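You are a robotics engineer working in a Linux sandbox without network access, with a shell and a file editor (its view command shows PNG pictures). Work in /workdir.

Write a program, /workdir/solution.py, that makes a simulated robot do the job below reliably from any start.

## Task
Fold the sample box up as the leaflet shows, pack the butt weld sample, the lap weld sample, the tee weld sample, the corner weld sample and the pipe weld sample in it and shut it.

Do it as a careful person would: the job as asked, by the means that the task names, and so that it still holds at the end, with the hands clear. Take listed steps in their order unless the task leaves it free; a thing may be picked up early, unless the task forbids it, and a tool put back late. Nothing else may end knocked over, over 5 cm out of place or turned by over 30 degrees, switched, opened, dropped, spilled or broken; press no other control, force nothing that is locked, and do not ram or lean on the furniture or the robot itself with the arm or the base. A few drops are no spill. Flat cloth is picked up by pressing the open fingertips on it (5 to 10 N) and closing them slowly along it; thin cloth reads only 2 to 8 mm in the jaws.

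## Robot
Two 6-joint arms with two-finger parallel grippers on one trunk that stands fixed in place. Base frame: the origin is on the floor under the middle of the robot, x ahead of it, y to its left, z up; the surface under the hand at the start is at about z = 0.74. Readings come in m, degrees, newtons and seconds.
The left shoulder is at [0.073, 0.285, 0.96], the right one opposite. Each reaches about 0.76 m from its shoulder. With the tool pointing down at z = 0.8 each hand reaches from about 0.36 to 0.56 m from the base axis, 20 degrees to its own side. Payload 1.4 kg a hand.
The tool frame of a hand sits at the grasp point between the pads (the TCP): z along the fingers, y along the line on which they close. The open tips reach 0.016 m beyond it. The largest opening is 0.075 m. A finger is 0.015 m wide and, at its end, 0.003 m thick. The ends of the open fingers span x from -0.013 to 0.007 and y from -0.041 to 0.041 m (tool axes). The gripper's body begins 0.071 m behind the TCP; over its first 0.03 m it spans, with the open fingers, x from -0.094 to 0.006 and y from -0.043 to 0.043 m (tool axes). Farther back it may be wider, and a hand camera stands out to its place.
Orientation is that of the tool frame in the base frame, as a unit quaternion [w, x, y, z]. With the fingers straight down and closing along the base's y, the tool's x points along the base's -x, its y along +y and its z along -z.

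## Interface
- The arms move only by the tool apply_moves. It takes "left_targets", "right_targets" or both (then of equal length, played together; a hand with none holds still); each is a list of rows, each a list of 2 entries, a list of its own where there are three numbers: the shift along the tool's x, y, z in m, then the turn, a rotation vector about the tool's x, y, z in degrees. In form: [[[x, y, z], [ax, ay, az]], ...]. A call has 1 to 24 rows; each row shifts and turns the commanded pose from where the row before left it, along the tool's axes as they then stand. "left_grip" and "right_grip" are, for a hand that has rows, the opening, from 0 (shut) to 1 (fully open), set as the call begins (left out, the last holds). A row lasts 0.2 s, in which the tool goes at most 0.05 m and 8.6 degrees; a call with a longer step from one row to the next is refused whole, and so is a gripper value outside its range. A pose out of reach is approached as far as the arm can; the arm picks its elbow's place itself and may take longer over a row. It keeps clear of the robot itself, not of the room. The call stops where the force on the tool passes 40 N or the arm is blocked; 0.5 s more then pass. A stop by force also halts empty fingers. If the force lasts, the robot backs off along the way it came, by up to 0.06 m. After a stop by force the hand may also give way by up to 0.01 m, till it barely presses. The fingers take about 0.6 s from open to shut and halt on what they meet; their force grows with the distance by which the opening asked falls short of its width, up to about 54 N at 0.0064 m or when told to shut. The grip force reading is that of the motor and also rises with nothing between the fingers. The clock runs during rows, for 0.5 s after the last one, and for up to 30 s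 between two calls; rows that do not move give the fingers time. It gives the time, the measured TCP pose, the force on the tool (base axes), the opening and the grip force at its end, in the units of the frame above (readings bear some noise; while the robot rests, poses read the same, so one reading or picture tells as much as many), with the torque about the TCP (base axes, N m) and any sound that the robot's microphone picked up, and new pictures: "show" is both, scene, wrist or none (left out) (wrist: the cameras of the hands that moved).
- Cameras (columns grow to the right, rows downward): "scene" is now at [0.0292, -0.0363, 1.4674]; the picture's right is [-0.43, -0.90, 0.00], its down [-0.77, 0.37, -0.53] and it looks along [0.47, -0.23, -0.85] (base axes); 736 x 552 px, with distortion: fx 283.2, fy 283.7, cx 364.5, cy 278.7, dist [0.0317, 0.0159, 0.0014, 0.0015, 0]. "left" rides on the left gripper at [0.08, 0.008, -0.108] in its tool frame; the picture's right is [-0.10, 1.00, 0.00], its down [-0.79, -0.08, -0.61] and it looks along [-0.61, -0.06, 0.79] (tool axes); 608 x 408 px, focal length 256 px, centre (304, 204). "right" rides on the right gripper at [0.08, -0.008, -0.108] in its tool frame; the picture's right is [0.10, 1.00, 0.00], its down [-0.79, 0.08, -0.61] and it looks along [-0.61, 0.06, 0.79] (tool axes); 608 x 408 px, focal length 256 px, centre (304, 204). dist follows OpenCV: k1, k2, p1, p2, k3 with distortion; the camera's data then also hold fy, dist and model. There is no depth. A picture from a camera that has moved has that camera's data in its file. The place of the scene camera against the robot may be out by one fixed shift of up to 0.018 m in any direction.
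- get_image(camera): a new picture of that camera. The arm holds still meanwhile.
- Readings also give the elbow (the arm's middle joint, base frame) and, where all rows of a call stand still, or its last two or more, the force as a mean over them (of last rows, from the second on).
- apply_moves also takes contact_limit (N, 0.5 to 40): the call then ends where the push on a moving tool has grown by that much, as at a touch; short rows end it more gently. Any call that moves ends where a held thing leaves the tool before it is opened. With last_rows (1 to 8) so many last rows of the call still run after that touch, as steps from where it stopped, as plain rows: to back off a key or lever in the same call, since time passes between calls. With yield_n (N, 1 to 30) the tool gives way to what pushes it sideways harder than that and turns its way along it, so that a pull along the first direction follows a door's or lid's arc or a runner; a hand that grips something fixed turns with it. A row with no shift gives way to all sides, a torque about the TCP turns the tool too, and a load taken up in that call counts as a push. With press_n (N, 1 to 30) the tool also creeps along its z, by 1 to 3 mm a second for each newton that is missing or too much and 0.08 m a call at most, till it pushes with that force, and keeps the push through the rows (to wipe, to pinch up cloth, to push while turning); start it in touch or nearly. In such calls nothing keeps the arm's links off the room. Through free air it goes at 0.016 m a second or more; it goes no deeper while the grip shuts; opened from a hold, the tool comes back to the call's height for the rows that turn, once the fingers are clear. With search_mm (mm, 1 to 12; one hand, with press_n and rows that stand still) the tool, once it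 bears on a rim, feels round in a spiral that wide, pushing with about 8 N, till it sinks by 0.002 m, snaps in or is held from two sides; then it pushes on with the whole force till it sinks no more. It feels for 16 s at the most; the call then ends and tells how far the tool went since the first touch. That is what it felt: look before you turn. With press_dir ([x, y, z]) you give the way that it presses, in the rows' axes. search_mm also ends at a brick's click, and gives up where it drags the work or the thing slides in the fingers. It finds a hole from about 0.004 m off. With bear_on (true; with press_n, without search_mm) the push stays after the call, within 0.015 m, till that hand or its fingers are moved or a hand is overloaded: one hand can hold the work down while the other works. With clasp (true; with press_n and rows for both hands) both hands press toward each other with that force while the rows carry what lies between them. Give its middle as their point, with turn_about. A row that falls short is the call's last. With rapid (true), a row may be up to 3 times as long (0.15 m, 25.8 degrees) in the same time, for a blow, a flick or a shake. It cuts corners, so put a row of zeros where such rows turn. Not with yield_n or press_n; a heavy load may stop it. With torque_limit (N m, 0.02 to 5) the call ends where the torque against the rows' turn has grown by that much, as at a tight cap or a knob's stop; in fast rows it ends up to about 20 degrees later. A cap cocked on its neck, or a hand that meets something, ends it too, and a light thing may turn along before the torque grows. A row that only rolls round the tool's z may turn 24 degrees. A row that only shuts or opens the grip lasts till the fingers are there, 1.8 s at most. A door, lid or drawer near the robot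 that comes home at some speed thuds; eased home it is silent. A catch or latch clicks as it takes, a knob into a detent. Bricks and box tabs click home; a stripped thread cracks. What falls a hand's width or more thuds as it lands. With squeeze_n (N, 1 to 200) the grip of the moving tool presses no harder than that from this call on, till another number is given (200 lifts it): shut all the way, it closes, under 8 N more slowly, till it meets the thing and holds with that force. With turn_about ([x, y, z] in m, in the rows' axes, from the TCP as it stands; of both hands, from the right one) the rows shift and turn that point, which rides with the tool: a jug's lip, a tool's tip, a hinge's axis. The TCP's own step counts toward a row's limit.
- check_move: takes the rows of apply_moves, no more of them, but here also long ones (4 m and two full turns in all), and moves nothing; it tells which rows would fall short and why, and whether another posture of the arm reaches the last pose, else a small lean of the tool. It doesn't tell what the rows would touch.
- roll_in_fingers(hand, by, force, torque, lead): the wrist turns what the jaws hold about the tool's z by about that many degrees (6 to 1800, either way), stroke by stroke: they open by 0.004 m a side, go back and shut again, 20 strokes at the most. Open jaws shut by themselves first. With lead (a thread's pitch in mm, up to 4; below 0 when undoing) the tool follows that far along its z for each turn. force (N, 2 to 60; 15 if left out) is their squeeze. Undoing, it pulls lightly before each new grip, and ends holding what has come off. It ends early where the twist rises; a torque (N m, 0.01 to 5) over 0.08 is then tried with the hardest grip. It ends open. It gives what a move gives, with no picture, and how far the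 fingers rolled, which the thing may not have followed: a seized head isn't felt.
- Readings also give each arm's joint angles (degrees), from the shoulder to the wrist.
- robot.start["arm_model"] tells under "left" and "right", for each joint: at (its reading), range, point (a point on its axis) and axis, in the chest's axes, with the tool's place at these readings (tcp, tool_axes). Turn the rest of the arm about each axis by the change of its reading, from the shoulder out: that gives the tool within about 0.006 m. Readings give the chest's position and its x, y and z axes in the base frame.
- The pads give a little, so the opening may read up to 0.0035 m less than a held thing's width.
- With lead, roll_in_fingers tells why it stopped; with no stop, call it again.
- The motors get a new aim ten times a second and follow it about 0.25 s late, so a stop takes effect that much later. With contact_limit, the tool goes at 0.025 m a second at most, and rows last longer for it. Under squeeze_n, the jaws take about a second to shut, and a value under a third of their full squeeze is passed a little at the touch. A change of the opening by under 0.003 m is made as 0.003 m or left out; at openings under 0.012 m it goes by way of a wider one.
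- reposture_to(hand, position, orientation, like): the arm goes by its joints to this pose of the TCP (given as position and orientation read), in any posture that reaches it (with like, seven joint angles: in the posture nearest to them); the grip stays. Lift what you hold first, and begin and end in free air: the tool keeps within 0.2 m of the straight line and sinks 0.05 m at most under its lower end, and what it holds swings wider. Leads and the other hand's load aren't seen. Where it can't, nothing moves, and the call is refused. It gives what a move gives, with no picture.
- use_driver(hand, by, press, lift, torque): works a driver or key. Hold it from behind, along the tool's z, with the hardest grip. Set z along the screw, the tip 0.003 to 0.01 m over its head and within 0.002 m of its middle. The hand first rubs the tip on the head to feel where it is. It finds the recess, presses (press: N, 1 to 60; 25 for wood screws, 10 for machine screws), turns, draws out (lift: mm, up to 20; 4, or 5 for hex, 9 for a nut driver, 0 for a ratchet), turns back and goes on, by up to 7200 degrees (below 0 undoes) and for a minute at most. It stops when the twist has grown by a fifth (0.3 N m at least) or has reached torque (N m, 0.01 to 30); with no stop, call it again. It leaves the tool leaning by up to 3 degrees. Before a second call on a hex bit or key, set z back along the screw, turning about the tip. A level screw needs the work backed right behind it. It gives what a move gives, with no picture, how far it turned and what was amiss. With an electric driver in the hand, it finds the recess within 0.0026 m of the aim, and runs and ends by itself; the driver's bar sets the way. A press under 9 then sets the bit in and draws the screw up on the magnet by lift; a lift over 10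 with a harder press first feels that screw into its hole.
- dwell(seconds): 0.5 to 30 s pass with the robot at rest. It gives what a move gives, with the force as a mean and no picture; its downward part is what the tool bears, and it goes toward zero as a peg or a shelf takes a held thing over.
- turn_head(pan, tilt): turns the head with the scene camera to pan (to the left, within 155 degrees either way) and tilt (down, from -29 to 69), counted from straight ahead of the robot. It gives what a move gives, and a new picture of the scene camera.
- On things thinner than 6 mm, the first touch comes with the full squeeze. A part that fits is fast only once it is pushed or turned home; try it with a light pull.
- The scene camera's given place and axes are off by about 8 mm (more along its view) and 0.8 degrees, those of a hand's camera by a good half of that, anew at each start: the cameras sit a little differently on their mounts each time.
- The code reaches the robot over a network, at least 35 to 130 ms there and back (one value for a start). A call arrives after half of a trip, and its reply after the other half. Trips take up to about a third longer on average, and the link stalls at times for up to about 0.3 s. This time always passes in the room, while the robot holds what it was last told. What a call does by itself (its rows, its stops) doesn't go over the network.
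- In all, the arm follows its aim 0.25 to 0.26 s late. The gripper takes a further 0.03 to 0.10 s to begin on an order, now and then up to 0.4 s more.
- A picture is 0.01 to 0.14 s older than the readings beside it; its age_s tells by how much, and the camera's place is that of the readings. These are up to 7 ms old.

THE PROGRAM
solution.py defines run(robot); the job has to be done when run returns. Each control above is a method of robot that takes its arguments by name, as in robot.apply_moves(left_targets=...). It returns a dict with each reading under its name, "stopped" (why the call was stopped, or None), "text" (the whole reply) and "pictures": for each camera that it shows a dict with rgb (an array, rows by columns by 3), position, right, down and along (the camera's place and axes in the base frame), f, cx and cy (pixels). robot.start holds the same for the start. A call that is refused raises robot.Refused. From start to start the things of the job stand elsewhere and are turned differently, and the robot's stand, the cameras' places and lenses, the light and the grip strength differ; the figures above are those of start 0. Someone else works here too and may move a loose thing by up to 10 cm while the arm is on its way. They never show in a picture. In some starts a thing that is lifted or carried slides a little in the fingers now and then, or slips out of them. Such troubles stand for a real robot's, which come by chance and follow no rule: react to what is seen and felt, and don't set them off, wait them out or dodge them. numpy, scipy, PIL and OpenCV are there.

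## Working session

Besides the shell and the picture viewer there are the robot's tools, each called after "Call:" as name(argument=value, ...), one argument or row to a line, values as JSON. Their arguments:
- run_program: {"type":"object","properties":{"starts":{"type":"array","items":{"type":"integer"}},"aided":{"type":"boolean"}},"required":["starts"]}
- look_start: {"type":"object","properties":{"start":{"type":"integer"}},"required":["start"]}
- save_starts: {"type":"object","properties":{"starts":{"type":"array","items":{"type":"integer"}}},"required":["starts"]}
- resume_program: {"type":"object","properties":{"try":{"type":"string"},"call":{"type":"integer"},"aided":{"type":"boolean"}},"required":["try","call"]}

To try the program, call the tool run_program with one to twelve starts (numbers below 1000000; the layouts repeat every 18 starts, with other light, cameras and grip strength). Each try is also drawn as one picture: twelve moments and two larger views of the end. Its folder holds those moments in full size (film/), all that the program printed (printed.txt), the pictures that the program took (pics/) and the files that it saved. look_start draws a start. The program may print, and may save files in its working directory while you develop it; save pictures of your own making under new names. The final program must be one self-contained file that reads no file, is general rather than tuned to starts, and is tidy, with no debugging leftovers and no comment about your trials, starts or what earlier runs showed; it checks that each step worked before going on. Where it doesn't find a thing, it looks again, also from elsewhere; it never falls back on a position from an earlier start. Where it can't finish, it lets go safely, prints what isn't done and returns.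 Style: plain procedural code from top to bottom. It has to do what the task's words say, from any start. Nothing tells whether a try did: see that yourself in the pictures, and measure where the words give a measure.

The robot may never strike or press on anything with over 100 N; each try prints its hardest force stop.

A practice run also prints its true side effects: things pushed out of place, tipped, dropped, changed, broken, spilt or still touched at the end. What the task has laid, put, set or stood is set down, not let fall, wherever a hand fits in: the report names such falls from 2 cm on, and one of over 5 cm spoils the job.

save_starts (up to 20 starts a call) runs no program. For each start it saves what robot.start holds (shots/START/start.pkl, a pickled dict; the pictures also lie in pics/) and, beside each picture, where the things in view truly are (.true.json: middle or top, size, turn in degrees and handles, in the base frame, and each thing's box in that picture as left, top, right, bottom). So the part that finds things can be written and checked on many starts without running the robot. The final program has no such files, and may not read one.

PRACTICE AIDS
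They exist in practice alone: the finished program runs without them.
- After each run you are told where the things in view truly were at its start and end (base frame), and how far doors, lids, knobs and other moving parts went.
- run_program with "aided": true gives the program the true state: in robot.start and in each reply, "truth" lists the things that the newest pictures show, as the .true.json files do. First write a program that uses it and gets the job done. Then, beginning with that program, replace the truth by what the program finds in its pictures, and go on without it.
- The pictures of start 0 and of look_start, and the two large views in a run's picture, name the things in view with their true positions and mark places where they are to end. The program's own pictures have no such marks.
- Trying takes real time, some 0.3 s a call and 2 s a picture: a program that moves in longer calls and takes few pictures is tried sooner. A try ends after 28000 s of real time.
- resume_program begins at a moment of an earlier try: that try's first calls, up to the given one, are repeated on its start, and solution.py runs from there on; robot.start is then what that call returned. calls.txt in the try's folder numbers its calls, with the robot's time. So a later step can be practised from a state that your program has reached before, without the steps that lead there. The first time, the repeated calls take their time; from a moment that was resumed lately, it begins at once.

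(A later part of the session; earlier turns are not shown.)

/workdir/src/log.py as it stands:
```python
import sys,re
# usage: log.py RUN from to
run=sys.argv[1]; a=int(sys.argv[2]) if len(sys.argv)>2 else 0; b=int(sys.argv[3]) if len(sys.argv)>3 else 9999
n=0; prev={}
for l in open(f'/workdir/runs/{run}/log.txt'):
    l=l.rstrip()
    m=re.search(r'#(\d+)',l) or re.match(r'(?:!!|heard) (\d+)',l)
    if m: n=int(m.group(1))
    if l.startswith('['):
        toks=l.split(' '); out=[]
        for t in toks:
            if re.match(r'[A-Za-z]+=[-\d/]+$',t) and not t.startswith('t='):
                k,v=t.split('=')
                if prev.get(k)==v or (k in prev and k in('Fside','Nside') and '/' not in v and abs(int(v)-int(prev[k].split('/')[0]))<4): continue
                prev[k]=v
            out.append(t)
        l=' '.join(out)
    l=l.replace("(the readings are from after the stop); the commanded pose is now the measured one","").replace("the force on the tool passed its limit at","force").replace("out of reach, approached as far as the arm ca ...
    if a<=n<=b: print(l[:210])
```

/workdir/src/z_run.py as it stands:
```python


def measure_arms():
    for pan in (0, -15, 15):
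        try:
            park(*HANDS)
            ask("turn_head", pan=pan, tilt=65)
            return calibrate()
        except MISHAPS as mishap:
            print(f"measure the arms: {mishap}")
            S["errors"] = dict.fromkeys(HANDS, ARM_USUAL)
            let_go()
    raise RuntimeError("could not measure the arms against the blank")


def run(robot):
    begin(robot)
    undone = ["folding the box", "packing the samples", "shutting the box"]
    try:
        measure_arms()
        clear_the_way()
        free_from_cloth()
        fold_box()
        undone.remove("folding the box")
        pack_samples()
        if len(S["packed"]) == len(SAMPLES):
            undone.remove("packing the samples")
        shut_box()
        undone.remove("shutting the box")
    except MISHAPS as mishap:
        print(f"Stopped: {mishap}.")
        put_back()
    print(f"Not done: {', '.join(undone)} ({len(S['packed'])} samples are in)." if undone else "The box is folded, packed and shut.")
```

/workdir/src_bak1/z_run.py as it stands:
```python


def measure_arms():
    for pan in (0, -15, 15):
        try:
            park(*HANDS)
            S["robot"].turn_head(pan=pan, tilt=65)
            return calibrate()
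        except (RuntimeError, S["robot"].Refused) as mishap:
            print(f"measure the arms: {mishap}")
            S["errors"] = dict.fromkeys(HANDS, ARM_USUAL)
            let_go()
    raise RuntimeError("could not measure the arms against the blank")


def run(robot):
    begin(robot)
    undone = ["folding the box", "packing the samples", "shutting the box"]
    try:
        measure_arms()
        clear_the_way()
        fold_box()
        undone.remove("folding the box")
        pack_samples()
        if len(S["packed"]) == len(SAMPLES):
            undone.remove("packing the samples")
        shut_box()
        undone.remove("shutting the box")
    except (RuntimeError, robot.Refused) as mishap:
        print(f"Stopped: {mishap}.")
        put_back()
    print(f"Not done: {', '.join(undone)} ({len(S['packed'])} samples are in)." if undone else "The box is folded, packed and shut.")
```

```bash
cd /workdir/src; for s in 0 1 8 10 13 2 4 6 14 27 35; do echo "== $s"; python3 log.py 062_start$s | tac | awk '/contents/{exit} {print}' | tac | cut -c1-130; done
```

```text
== 0
[r ok 214/0.47] #598 t=1526 box=(345,127,-3.0) err=(1,0,0.0) backW=13 flap=57
[r ok 100/0.42] #620 t=1582 box=(345,130,-2.8) err=(0,2,0.2) backW=46/49 lid=59/52 flap=64/31 Fside=91 Fbe=79/86 Nside=93/89 Nbe=8
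[r ok 96/0.41] #621 t=1585 box=(346,132,-2.6) err=(1,4,0.4) backW=43/49 lid=58/52 flap=60/31 Fside=93/89
[r ok 108/0.48] #642 t=1639 box=(344,129,-3.0) err=(-1,1,0.0) backW=46/49 lid=57/53 flap=62/27
[r ok 98/0.41] #643 t=1642 box=(346,131,-2.8) err=(1,3,0.2) backW=43/49 lid=59/53 flap=66/27
[r ok 115/0.48] #664 t=1696 box=(344,128,-3.0) err=(-1,0,0.0) backW=48 lid=54 flap=64/27 Fside=94/89
[r ok 103/0.43] #665 t=1699 box=(347,132,-2.7) err=(2,4,0.3) backW=43/49 lid=59/53 flap=58/27
[r ok 126/0.54] #686 t=1752 box=(345,142,-0.4) err=(0,1,-0.4) backW=49/52 lid=57 flap=62/65 Fbe=79/87 Nbe=81/87
Stopped: could not shut the lid.
Not done: shutting the box (5 samples are in).
== 1
[r ok 224/0.52] #355 t=882 box=(345,135,-4.3) err=(-6,1,-0.3) backW=15/18 lid=2/-1 flap=57 Nside=92
[r ok 125/0.45] #377 t=941 box=(344,134,-4.7) err=(-7,-0,-0.7) backW=82 lid=64 flap=61/26 Fbe=79/89 Nside=92/89 Nbe=83/89
[r ok 126/0.45] #378 t=944 box=(346,135,-4.3) err=(-5,1,-0.3) backW=83 lid=63 flap=56/26
[r ok 113/0.48] #399 t=999 box=(345,131,-4.3) err=(-6,0,-0.3) backW=47/51 lid=58/54 flap=59/39 Fside=96/89 Fbe=79/86 Nbe=83/87
[r ok 115/0.48] #400 t=1003 box=(347,130,-4.3) err=(-4,-1,-0.3) backW=50 lid=55 flap=55/39 Nside=93/89
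[r ok 113/0.48] #421 t=1058 box=(346,132,-3.8) err=(-6,-0,0.2) top=80/83 innerW=100/96 lid=57 flap=59/39 Nside=92/89 Nbe=83/86
[r ok 117/0.49] #422 t=1061 box=(345,133,-3.8) err=(-7,1,0.2) backW=47/51 lid=59/54 flap=62/39
[r ok 116/0.48] #443 t=1115 box=(346,138,-3.0) err=(-5,0,0.0) backW=49 lid=57/54 flap=58/41 Fbe=79/88
Stopped: could not shut the lid.
Not done: shutting the box (5 samples are in).
== 8
[r ok 189/0.43] #399 t=998 box=(345,123,-1.1) err=(-8,-0,0.9) backW=7 lid=5 flap=54/58 Nside=93/88
[r BAD 26/0.12] #421 t=1055 box=(345,123,-1.1) err=(-10,-89,-0.1) backW=88/18 lid=92/49 flap=86/58 Fwing=83 Nside=93/89 Nwing=87/8
[r BAD 34/0.36] #422 t=1061 box=(345,123,-1.1) err=(-10,-89,-0.1)
[r ok 64/0.33] #423 t=1065 box=(341,131,-4.0) err=(-14,-81,-3.0) backW=60/18 lid=0/49 flap=58 Fside=85/88 Nside=94/89
[r BAD 20/0.09] #424 t=1069 box=(341,131,-4.0) err=(-14,-81,-3.0)
[r BAD 41/0.33] #425 t=1074 box=(341,131,-4.0) err=(-14,-81,-3.0)
[r BAD 45/0.22] #426 t=1078 box=(341,131,-4.0) err=(-14,-81,-3.0)
shut the lid: the box is not where it was
[r BAD 20/0.10] #431 t=1088 box=(341,131,-4.0) err=(-14,-81,-3.0)
[r BAD 41/0.33] #432 t=1093 box=(341,131,-4.0) err=(-14,-81,-3.0)
[r BAD 47/0.24] #433 t=1098 box=(341,131,-4.0) err=(-14,-81,-3.0)
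shut the lid: the box is not where it was
[r BAD 26/0.09] #438 t=1107 box=(341,131,-4.0) err=(-14,-81,-3.0)
[r BAD 43/0.33] #439 t=1113 box=(341,131,-4.0) err=(-14,-81,-3.0)
[r BAD 40/0.18] #440 t=1117 box=(341,131,-4.0) err=(-14,-81,-3.0)
shut the lid: the box is not where it was
Stopped: could not shut the lid.
Not done: shutting the box (5 samples are in).
== 10
[r ok 195/0.43] #332 t=840 box=(344,132,-2.0) err=(0,-1,-0.0) backW=19 Fside=93/89
[r ok 103/0.39] #354 t=898 box=(343,129,-1.7) err=(-2,-3,0.3) backW=50 lid=54 flap=60/2 Fside=94/89 Fbe=79/86 Nbe=83/86
[r ok 96/0.37] #355 t=901 box=(347,133,-3.5) err=(2,1,-1.5) backW=43/49 lid=59/53 flap=61/2 Nside=86/89
[r ok 93/0.39] #376 t=956 box=(348,142,-1.2) err=(1,-2,-0.2) backW=49 lid=58/55 flap=60/-18 Fbe=79/87 Nside=92/89 Nbe=83/87
[r ok 115/0.47] #377 t=959 box=(348,144,-1.3) err=(1,0,-0.3) backW=47/51 lid=59/55
[r ok 119/0.49] #398 t=1015 box=(348,156,0.4) err=(-1,1,-0.6) backW=46/51 lid=60/55 flap=64/-20 Fbe=79/88
[r ok 125/0.51] #399 t=1018 box=(346,156,0.5) err=(-3,1,-0.5) backW=47/51 lid=59/55 flap=61/-20 Fbe=79/87
[r ok 115/0.48] #420 t=1072 box=(348,164,0.7) err=(-1,-0,-0.3) flap=68/-20 Fbe=79/89 Nbe=83/86
Stopped: could not shut the lid.
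Not done: shutting the box (5 samples are in).
== 13
[r ok 237/0.53] #373 t=927 box=(339,132,-0.2) err=(-2,1,-0.2) backW=15 Fside=85/89
[r ok 115/0.41] #395 t=985 box=(339,131,0.5) err=(-2,1,0.5) backW=85 lid=62 flap=56/22 Fside=84/89 Fbe=79/89 Nbe=83/89
[r ok 121/0.42] #396 t=988 box=(341,130,0.4) err=(0,0,0.4) lid=63 flap=54/22 Fside=83/89
[r ok 112/0.43] #417 t=1042 box=(339,124,-0.3) err=(-1,1,-0.3) backW=48/51 lid=58/54 flap=58/34 Fside=94/89 Fbe=79/87 Nbe=83/87
[r ok 108/0.41] #418 t=1046 box=(339,123,-0.3) err=(-1,0,-0.3) backW=50 lid=56
[r ok 108/0.41] #439 t=1100 box=(339,124,0.3) err=(-2,-1,0.3) backW=53 lid=53 flap=57/40 Fbe=79/86 Nbe=83/86
[r ok 107/0.41] #440 t=1103 box=(341,123,-0.3) err=(0,-2,-0.3) backW=51 lid=54 flap=53/40
[r ok 112/0.46] #461 t=1157 box=(340,121,0.8) err=(-2,0,0.8) backW=87/85 lid=66/69 flap=70/-1 Fside=95/89 Fbe=79/89 Nbe=83/89
Stopped: could not shut the lid.
Not done: shutting the box (5 samples are in).
== 2
  samples edge -0.576 tee(747,-468,1,y72,q0.85)~12
pack a sample: the fingers are empty
[r ok 287/0.63] #943 t=2723 box=(342,131,-2.0) err=(-0,2,-0.0) backW=16/19
[r ok 125/0.46] #965 t=2780 box=(342,135,-0.6) err=(0,3,1.4) backW=89 lid=87 flap=86/90 Fbe=80/89 Nbe=80/89
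Not done: packing the samples (4 samples are in).
== 4
[r ok 162/0.38] #367 t=973 box=(335,124,-3.6) err=(-6,-1,-0.6) backW=22 Fside=84/89
[r BAD 98/0.28] #389 t=1031 box=(335,124,-3.6) err=(-7,-7,-0.6) backW=88 lid=92/95 flap=86 Fbe=79/90 Nside=68/90 Nbe=81/90
[r BAD 66/0.19] #390 t=1037 box=(335,124,-3.6) err=(-7,-7,-0.6)
[r BAD 58/0.20] #391 t=1041 box=(335,124,-3.6) err=(-7,-7,-0.6)
shut the lid: the box is not where it was
[r BAD 78/0.23] #396 t=1051 box=(335,124,-3.6) err=(-7,-7,-0.6) Fside=84/90 Fwing=88
[r BAD 65/0.25] #397 t=1056 box=(335,124,-3.6) err=(-7,-7,-0.6)
[r BAD 62/0.21] #398 t=1060 box=(335,124,-3.6) err=(-7,-7,-0.6)
shut the lid: the box is not where it was
[r BAD 83/0.25] #403 t=1070 box=(335,124,-3.6) err=(-7,-7,-0.6)
[r ok 85/0.33] #404 t=1076 box=(350,115,-2.8) err=(8,-16,0.2) backW=94/88 lid=87/95 Fside=86/90 Nside=74/90
The box is folded, packed and shut.
== 6
[r ok 192/0.44] #361 t=883 box=(341,129,-2.2) err=(4,5,-0.2) backW=17 flap=56/60 Fside=85/89
[r ok 110/0.35] #383 t=940 box=(341,127,-0.7) err=(4,3,1.3) backW=88 lid=94 flap=86 Fwing=97/88 Fbe=81/90 Nbe=80/90
The box is folded, packed and shut.
== 14
[r ok 199/0.49] #410 t=1033 box=(333,127,-4.8) err=(-3,-2,-0.8) backW=23 flap=58 Fside=86/89 Nside=93/89
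[r ok 117/0.39] #432 t=1094 box=(331,123,-4.0) err=(-5,-6,0.0) backW=90 lid=91/94 flap=86 Fside=95/89 Fbe=82/90 Nside=93/90 Nbe=83
The box is folded, packed and shut.
== 27
[r ok 162/0.36] #325 t=830 box=(344,133,-1.7) err=(1,3,0.3) backW=16/22 lid=8/-1 flap=62
[r ok 133/0.45] #347 t=888 box=(342,129,-1.7) err=(-2,-2,0.3) top=80/83 innerW=100/96 backW=50 lid=41 flap=59 Fside=90 Fbe=81/86 N
[r ok 130/0.42] #348 t=891 box=(346,131,-2.1) err=(2,0,-0.1) backW=44/49 lid=47/41 flap=64/60 Fside=92/89
[r ok 151/0.50] #369 t=946 box=(343,130,-2.2) err=(-1,-1,-0.2) top=80/85 innerW=100/94 backW=47/50 lid=48/45 flap=66/61 Fside=85/8
[r ok 152/0.49] #370 t=950 box=(343,130,-2.0) err=(-1,-1,-0.0) backW=48 lid=47 Fside=84/89
[r ok 114/0.37] #391 t=1004 box=(342,126,-2.5) err=(-2,-4,-0.5) top=80/86 backW=89 lid=91/95 flap=86/84 Fside=93/89 Fbe=81/90 Nbe=
The box is folded, packed and shut.
== 35
pack a sample: index 546 is out of bounds for axis 1 with size 540
[r ok 175/0.42] #589 t=1545 box=(344,127,-3.0) err=(1,-1,-1.0) backW=20 Nside=91/89
[r ok 95/0.32] #611 t=1601 box=(344,126,-2.6) err=(1,-1,-0.6) backW=88 lid=95 flap=86 Fbe=81/90 Nside=93/90 Nbe=82/90
Not done: packing the samples (4 samples are in).
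```

```bash
cd /workdir/src; wc -l [a-n]_*.py z_run.py dev.py; cat k_shut.py
```

```text
  159 a_base.py
  164 b_motion.py
   65 c_box.py
  230 d_see.py
  101 e_calibrate.py
  113 f_samples.py
  193 g_pick.py
  144 h_track.py
  418 i_fold.py
  164 j_pack.py
   81 k_shut.py
   33 z_run.py
  157 dev.py
 2022 total


TUCK = [0.2, -sd(38), -cd(38)], [-1, 0, 0]
SPAN = 0.072
# The lid's way up and over: the back wall's and the lid's bend, the finger's place on the lid (mm), the hand's pitch and its push (N).
LIFT = ((14, 0, 120, 20, 0), (30, 0, 110, 22, 0.5), (50, 3, 90, 30, 1), (62, 6, 80, 33, 1))
SWING = ((70, 10, 72, 33, 1), (88, 25, 62, 30, 1.5))
SHUT = {"back wall": 88, "lid": 92, "flap": 86}
LID_STATES = [{"back wall": wall, "lid": lid, "flap": 60} for wall in range(10, 86, 5) for lid in range(0, min(wall + 21, 61), 10)]
LID_STATES += [{"back wall": 88, "lid": lid, "flap": min(lid + 5, 86)} for lid in range(50, 96, 3)]


def on_lid(wall, lid, reach, pitch, push=0, width=0):
    """The right hand's upper fingertip on the lid's outer face, reach (mm) from its crease."""
    R, t = folded("lid", {"back wall": wall, "lid": lid})
    tip = R @ [0, -0.1271 - reach / 1000, -0.002] + t
    return at(tip, [0, cd(pitch), -sd(pitch)], [-1, 0, 0], push * R[:, 2], TIP + [0, width / 2, 0])


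def over_corner(lid, push):
    """One right fingertip on the lid and the other behind the upright back wall."""
    return on_lid(90, lid, 62, np.degrees(np.arcsin((0.062 * sd(lid) - 0.003 * cd(lid) + 0.001) / SPAN)), push, SPAN)


def on_front(v, z, push=0, press=0):
    """The shut left fingertips at (v, z) in mm by the front wall."""
    return at([0, v / 1000, z / 1000], *TUCK, [0, -push, -press])


def lid_bend():
    return angle("back wall") + angle("lid")


def is_shut():
    return lid_bend() >= 173


def swing_lid():
    """Hold the front wall down and bring the lid over, till its flap hangs above that wall."""
    low = lid_bend() < 70
    if low:
        set_box_ready()
    p, R, _ = on_lid(11, 0, 165, 20) if low else on_lid(45, 0, 80, 33)
    go(right=[raised("right"), (p + [0, -0.03, 0.08], R), (p + [0, -0.02, 0.02], R), (p, R)],
       left=[raised("left"), on_front(100, 90)], grips=dict.fromkeys(HANDS, 0), squeeze_n=30, rest=0)
    go(left=on_front(69, 68), step=0.02, rest=0)
    go(left=on_front(69, 54), step=0.004, rest=0)
    go(left=on_front(69, 57, 0, 8))
    if low:
        go(right=[on_lid(*stage) for stage in LIFT], step=0.012, rest=0)
    go(right=[on_lid(*stage, SPAN) for stage in SWING], grips={"right": SPAN / 0.075}, step=0.01, rest=0)
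    go(right=over_corner(42, 1.5), step=0.006)
    go(left=[on_front(72, 62), on_front(115, 70)], rest=0)
    go(right=over_corner(64, 2), left=[on_front(120, 112), on_front(92, 112)], step=0.008)


def shut_lid():
    """Push the flap in behind the front wall, with the finger as a shoehorn, and press the lid home."""
    overlook("right", LID_STATES)
    if is_shut():
        return
    swing_lid()
    for stage in ((80, 106, 0), (68, 98, 2), (60, 91, 3.5)):
        go(left=on_front(*stage), step=0.004)
    go(left=on_front(61, 76, 3.5), right=over_corner(74, 5), step=0.003)
    go(left=on_front(64, 65, 3), right=over_corner(83, 7), step=0.003)
    go(left=on_front(84, 68), right=over_corner(85, 5), step=0.004)
    go(left=[on_front(82, 92), on_front(52, 87)], right=over_corner(86, 3), step=0.012)
    go(left=on_front(52, 54, 0, 3), step=0.004)
    ask("dwell", seconds=SET_TIME)
    p, R, _ = over_corner(90, 0)
    go(right=(p - 0.06 * R[:, 2], R), left=on_front(52, 100), step=0.01, rest=0)
    park(*HANDS)
    ask("dwell", seconds=SET_TIME)
    S["angles"].update(SHUT)
    overlook("right", LID_STATES)


def shut_box():
    see_to("shut the lid", shut_lid, is_shut, "right", LID_STATES)
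    park(*HANDS)
```

```bash
cd /workdir/src; cat a_base.py b_motion.py
```

```text
import re
from contextlib import suppress

import numpy as np
import cv2
from scipy.ndimage import gaussian_filter1d, map_coordinates, maximum_filter1d
from scipy.optimize import least_squares
from scipy.spatial.distance import cdist
from scipy.spatial.transform import Rotation as Rot

np.set_printoptions(precision=4, suppress=True, linewidth=200)
HANDS = ("left", "right")
S = {}
MISHAPS = (RuntimeError, ValueError, IndexError, cv2.error)
UP = np.array([0.0, 0.0, 1.0])
TABLE = 0.74
CARD = 0.0026


def unit(v):
    v = np.asarray(v, float)
    return v / np.linalg.norm(v)


def rot(axis, deg):
    return cv2.Rodrigues(unit(axis) * np.radians(deg))[0]


def sd(deg):
    return np.sin(np.radians(deg))


def cd(deg):
    return np.cos(np.radians(deg))


def axes(z, x):
    z = unit(z)
    x = unit(np.asarray(x, float) - z * np.dot(x, z))
    return np.column_stack([x, np.cross(z, x), z])


def solve(residuals, x, spread, tolerance):
    """Least squares from x, with a pull toward zero by this spread. Gives the best x and the spread that is left."""
    fit = least_squares(lambda y: np.r_[residuals(x + y * spread), x / spread + y], np.zeros(len(x)), ftol=tolerance)
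    return x + fit.x * spread, spread * np.sqrt(np.diag(np.linalg.inv(fit.jac.T @ fit.jac)))


def read_pose(r, hand):
    w, x, y, z = r[hand + "_orientation"]
    return np.array(r[hand + "_position"], float), Rot.from_quat([x, y, z, w]).as_matrix()


def joints_for(hand, p, R):
    """Joint angles (base, shoulder, elbow, pitch, yaw, roll) for a pose."""
    w = np.asarray(p) - 0.1663 * R[:, 2] - 0.044 * R[:, 0] - [0.06, 0.3 if hand == "left" else -0.3, 0.96]
    a = np.arctan2(w[1], w[0])
    M = rot(UP, -np.degrees(a)) @ R
    yaw = np.arcsin(np.clip(M[1, 2], -1, 1))
    pitch = np.arctan2(-M[2, 2], M[0, 2])
    if pitch < -np.pi / 2:
        pitch += 2 * np.pi
    N = (rot([0, 1, 0], np.degrees(pitch)) @ rot(UP, np.degrees(yaw))).T @ M
    roll = np.arctan2(N[1, 0], -N[2, 0])
    r = np.hypot(w[0], w[1]) - 0.02 - 0.074 * np.cos(pitch)
    h = w[2] + 0.074 * np.sin(pitch)
    l1, l2 = 0.264, np.hypot(0.245, 0.06)
    c = (r * r + h * h - l1 * l1 - l2 * l2) / (2 * l1 * l2)
    bend = np.arccos(np.clip(c, -1, 1))
    shoulder = np.arctan2(r, h) - np.arctan2(l2 * np.sin(bend), l1 + l2 * np.cos(bend))
    elbow = bend + np.arctan2(0.06, 0.245)
    return np.degrees([a, shoulder, elbow, pitch - shoulder - elbow + np.pi / 2, yaw, roll])


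RANGE = np.array([[-140, -87.5, 20, -87.5, -87.5, -117.5], [140, 117.5, 174.5, 87.5, 87.5, 117.5]])


def ray(cam, px):
    px = np.asarray(px, float).reshape(-1, 2)
    K = np.array([[cam["f"], 0, cam["cx"]], [0, cam.get("fy", cam["f"]), cam["cy"]], [0, 0, 1.0]])
    n = cv2.undistortPoints(px.reshape(-1, 1, 2), K, np.asarray(cam.get("dist", np.zeros(5)), float)).reshape(-1, 2)
    return n[:, :1] * cam["right"] + n[:, 1:] * cam["down"] + cam["along"]


def on_plane(cam, px, z):
    d = ray(cam, px)
    return cam["position"] + d * ((z - cam["position"][2]) / d[:, 2:])


def project(cam, pts):
    q = (np.asarray(pts, float).reshape(-1, 3) - cam["position"]) @ np.column_stack([cam["right"], cam["down"], cam["along"]])
    z = np.maximum(q[:, 2], 1e-3)
    x, y = q[:, 0] / z, q[:, 1] / z
    if "dist" in cam:
        k1, k2, p1, p2, k3 = cam["dist"]
        r2 = x * x + y * y
        g = 1 + r2 * (k1 + r2 * (k2 + r2 * k3))
        x, y = x * g + 2 * p1 * x * y + p2 * (r2 + 2 * x * x), y * g + p1 * (r2 + 2 * y * y) + 2 * p2 * x * y
    return np.column_stack([cam["cx"] + cam["f"] * x, cam["cy"] + cam.get("fy", cam["f"]) * y])


def chain(hand, q):
    """Pose of the TCP and the 6 x 6 Jacobian (per radian) at these joint angles."""
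    p, R = np.array([0.06, 0.3 if hand == "left" else -0.3, 0.96]), np.eye(3)
    steps = [([0, 0, 0], UP, q[0]), ([0.02, 0, 0], [0, 1, 0], q[1]), ([0, 0, 0.264], [0, 1, 0], q[2] - 90),
             ([0.245, 0, 0.06], [0, 1, 0], q[3]), ([0.074, 0, 0], UP, q[4]), ([0, 0, 0], [1, 0, 0], q[5])]
    joints = []
    for shift, axis, angle in steps:
        p = p + R @ shift
        joints.append((p, R @ axis))
        R = R @ rot(axis, angle)
    p = p + R @ [0.1663, 0, -0.044]
    origins, spins = np.array(joints).transpose(1, 0, 2)
    J = np.hstack([np.cross(spins, p - origins), spins]).T
    return p, R @ np.array([[0, 0, 1.0], [0, 1, 0], [-1, 0, 0]]), J


# An arm's errors: joint offsets (deg), sag (deg per N m), shift (m), camera shift (m), camera turn (deg).
ARM_USUAL = np.r_[0, -0.8, 1.0, 0, 0, 0, 0, 0.5, 0, 0.95, 1.35, 0, np.zeros(9)]
ARM_SPREAD = np.r_[0.7, 0.7, 0.7, 3, 3, 2, 0.01, 0.15, 0.15, 0.5, 0.5, 0.01, 0.008, 0.005, 0.004, [0.004] * 3, [0.4] * 3]


def joint_errors(hand, q, errors):
    _, R, J = chain(hand, q)
    weight = -7.0 * UP
    load = J.T @ np.r_[weight, np.cross(R @ [-0.035, 0, -0.1], weight)] - [0, 2.4, 1.9, 0, 0, 0]
    return errors[:6] + errors[6:12] * load


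def true_pose(hand, reply=None, errors=None):
    errors = S["errors"][hand] if errors is None else errors
    q = joints_for(hand, *read_pose(reply or S["last"], hand))
    p, R, _ = chain(hand, q + joint_errors(hand, q, errors))
    return p + errors[12:15], R


def joints_to_read(hand, p, R):
    """What the joints read when the tool truly is at p, R."""
    q = joints_for(hand, p - S["errors"][hand][12:15], R)
    return q - joint_errors(hand, q, S["errors"][hand])


def margin(hand, p, R):
    """How far the nearest joint stays from its end."""
    q = joints_to_read(hand, p, R)
    return min((q - RANGE[0]).min(), (RANGE[1] - q).min())


def camera_on(hand, picture, p, R, errors):
    side = 1 if hand == "left" else -1
    look = axes([-0.609, -0.06 * side, 0.791], [-0.098 * side, 0.995, 0])
    look = R @ cv2.Rodrigues(np.radians(errors[18:21]))[0] @ look
    place = p + R @ (np.array([0.08, 0.008 * side, -0.108]) + errors[15:18])
    return dict(picture, position=place, right=look[:, 0], down=look[:, 1], along=look[:, 2])


def hand_camera(hand, reply, errors=None):
    errors = S["errors"][hand] if errors is None else errors
    return camera_on(hand, reply["pictures"][hand], *true_pose(hand, reply, errors), errors)


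STIFFNESS = np.array([1.4, 1.4, 1.4, 0.19, 0.19, 0.19])
STICTION = np.array([0.38, 1.08, 0.8, 0.6, 0.6, 0.58])
TIP = np.array([0.0, 0.0, 0.016])
NO_FORCE = np.zeros(6)


def begin(robot):
    S["robot"] = robot
    S["last"] = robot.start
    S["errors"] = {hand: ARM_USUAL for hand in HANDS}
    S["opening"] = {hand: 0.075 for hand in HANDS}
    S.update(angles={}, clicks=0, samples=[], packed=[], misses=[], hold=None, scene_fix=(np.eye(3), np.zeros(3)), wood=False, plate=False)
    for key in ("cmd", "aim", "lead", "balance", "bias"):
        S[key] = {}
    for hand in HANDS:
        resync(hand)


def ask(control, **args):
    """Call one of the robot's controls; a refusal counts as a mishap."""
    try:
        return getattr(S["robot"], control)(**args)
    except S["robot"].Refused as refusal:
        raise RuntimeError(str(refusal)) from None


def resync(hand):
    p, R = read_pose(S["last"], hand)
    S["cmd"][hand] = (p, R)
    S["aim"][hand] = (*true_pose(hand), NO_FORCE)
    S["balance"][hand] = joints_for(hand, p, R)
    S["lead"][hand] = np.zeros(6)
    S["bias"][hand] = np.zeros(6)


def tip_of(hand):
    p, R = true_pose(hand)
    return p + R @ TIP


def anchor(hand):
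    """In free air, make sure that the robot's commanded pose is the one noted here."""
    p, R = S["cmd"][hand]
    S["last"] = ask("reposture_to", hand=hand, position=p.tolist(), orientation=np.roll(Rot.from_matrix(R).as_quat(), 1).tolist())


def full(pose):
    return np.asarray(pose[0], float), pose[1], np.asarray(pose[2], float) if len(pose) > 2 else NO_FORCE


def between(a, b, n):
    a, b = full(a), full(b)
    turn = Rot.from_matrix(a[1].T @ b[1]).as_rotvec()
    return [(a[0] + (b[0] - a[0]) * s, a[1] @ Rot.from_rotvec(turn * s).as_matrix(), a[2] + (b[2] - a[2]) * s)
            for s in np.arange(1, n + 1) / n]


def rows_needed(a, b, step, turn):
    angle = np.degrees(Rot.from_matrix(a[1].T @ b[1]).magnitude())
    return max(1, int(np.ceil(max(np.linalg.norm(b[0] - a[0]) / step, angle / turn))))


def body_overlap(p, R, opening):
    """How far the hand has to move ahead to keep clear of the robot's own platform."""
    half = max(opening / 2 + 0.026, 0.047)
    corners = [[x, y * side, z] for side in (-1, 1) for x, y, z in (
        (0.006, opening / 2 + 0.026, -0.055), (-0.094, opening / 2 + 0.026, -0.055), (0.006, half, -0.075), (-0.094, half, -0.075),
        (0.006, 0.047, -0.095), (-0.094, 0.047, -0.095), (0.098, 0.024, -0.092), (0.006, opening / 2, 0.016))]
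    x, _, z = (p + np.array(corners) @ R.T).T
    return max(0, np.where(z < 0.875, 0.15 + np.sqrt(np.maximum(0.015 ** 2 - np.maximum(z - 0.86, 0) ** 2, 0)) - x, 0).max())


def command_for(hand, p, R, force):
    """The pose to command so that the soft, sticky joints bring the tool to p, R, pushing with force at its tip."""
    q = joints_to_read(hand, p, R)
    J = chain(hand, q)[2]
    balance = q + J.T @ force / STIFFNESS + S["bias"][hand]
    S["lead"][hand] = np.clip(S["lead"][hand] + (balance - S["balance"][hand]) / 0.12, -1, 1)
    S["balance"][hand] = balance
    q = balance + STICTION * S["lead"][hand]
    q += max(0, RANGE[0, 2] - q[2]) * np.array([0, -0.5, 1, -0.5, 0, 0])  # too far off: fall short, but not lower
    p, R, _ = chain(hand, np.clip(q, *RANGE))
    return p + [body_overlap(p, R, S["opening"][hand]), 0, 0], R


def send(poses, grips, extra):
    """Command these poses, one per row, in one call."""
    args = dict(extra, **{hand + "_grip": float(grip) for hand, grip in grips.items()})
    for hand, track in poses.items():
        args[hand + "_targets"] = [[(R0.T @ (p - p0)).tolist(), np.degrees(Rot.from_matrix(R0.T @ R).as_rotvec()).tolist()]
                                   for (p0, R0, *_), (p, R, _) in zip([S["cmd"][hand]] + track, track)]
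    S["last"] = r = ask("apply_moves", **args)
    S["clicks"] += r.get("heard", "").count("click")
    for hand, track in poses.items():
        S["cmd"][hand] = read_pose(r, hand) if r["stopped"] or "out of reach" in r["text"] else track[-1][:2]
    return r


def in_rows(poses):
    """The poses, with more in between where a step is too long for a row."""
    rows, now = {hand: [] for hand in poses}, dict(S["cmd"])
    for step in zip(*poses.values()):
        to = dict(zip(poses, step))
        n = max(rows_needed(now[hand], to[hand], 0.048, 8.4) for hand in poses)
        for hand in poses:
            rows[hand] += between(now[hand], to[hand], n)
        now.update(to)
    return rows


def is_passing(reply, hands):
    """Whether a call was stopped by a mere jolt: a touch that left no force, or a change of the grip."""
    load = max(np.linalg.norm(reply[hand + "_wrist_force"]) for hand in hands)
    held = all(reply[hand + "_width"] > 0.0004 for hand in hands)
    return "left the tool" in reply["stopped"] and held or "passed its limit" in reply["stopped"] and load < 10


def play(tracks, grips={}, rest=2, show="none", **extra):
    """Play lists of aims, one per row, for one or both hands."""
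    poses, jolts = {}, 0
    for hand, track in tracks.items():
        S["opening"][hand] = max(S["last"][hand + "_width"], 0.075 * grips.get(hand, 0))
        poses[hand] = [command_for(hand, *aim) for aim in track]
        poses[hand] += poses[hand][-1:] * rest
        S["aim"][hand] = track[-1]
    while poses[hand]:
        poses, done = in_rows(poses), 24
        r = send({h: track[:24] for h, track in poses.items()}, grips, dict(extra, show=show if len(poses[hand]) <= 24 else "none"))
        if r["stopped"] and jolts < 2 and is_passing(r, tracks):
            jolts, done = jolts + 1, min(int((re.findall(r"row (\d+)", r["stopped"]) or [24])[0]), len(poses[hand])) - 1
        elif r["stopped"] or "out of reach" in r["text"]:
            for h in tracks:
                resync(h)
            raise RuntimeError(r["stopped"] or "a pose was out of reach")
        poses = {h: track[done:] for h, track in poses.items()}
    return r


def go(left=None, right=None, grips={}, step=0.035, turn=7.0, **extra):
    goals = {h: [g] if isinstance(g, tuple) else g for h, g in (("left", left), ("right", right)) if g is not None}
    tracks = {h: [] for h in goals}
    now = {h: S["aim"][h] for h in goals}
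    for k in range(max(len(g) for g in goals.values())):
        to = {h: full(g[min(k, len(g) - 1)]) for h, g in goals.items()}
        n = max(max(rows_needed(now[h], to[h], step, turn), int(np.linalg.norm(to[h][2][:3] - now[h][2][:3]) / 3)) for h in goals)
        for h in goals:
            tracks[h] += between(now[h], to[h], n)
        now = to
    return play(tracks, grips, **extra)


def shut(hand, aim, squeeze):
    """Close the fingers while going to an aim, and wait till they bear. Gives the opening."""
    go(**{hand: aim}, grips={hand: 0}, squeeze_n=squeeze, rest=4)
    for _ in range(3):
        if S["last"][hand + "_finger_force"] < min(0.6 * squeeze, 25):
            go(**{hand: aim}, grips={hand: 0}, rest=1)
    return S["last"][hand + "_width"]


DOWN = axes([0, 0, -1], [-1, 0, 0])
PARK = {"left": (np.array([0.27, 0.36, 0.95]), DOWN), "right": (np.array([0.27, -0.33, 0.95]), DOWN)}
```

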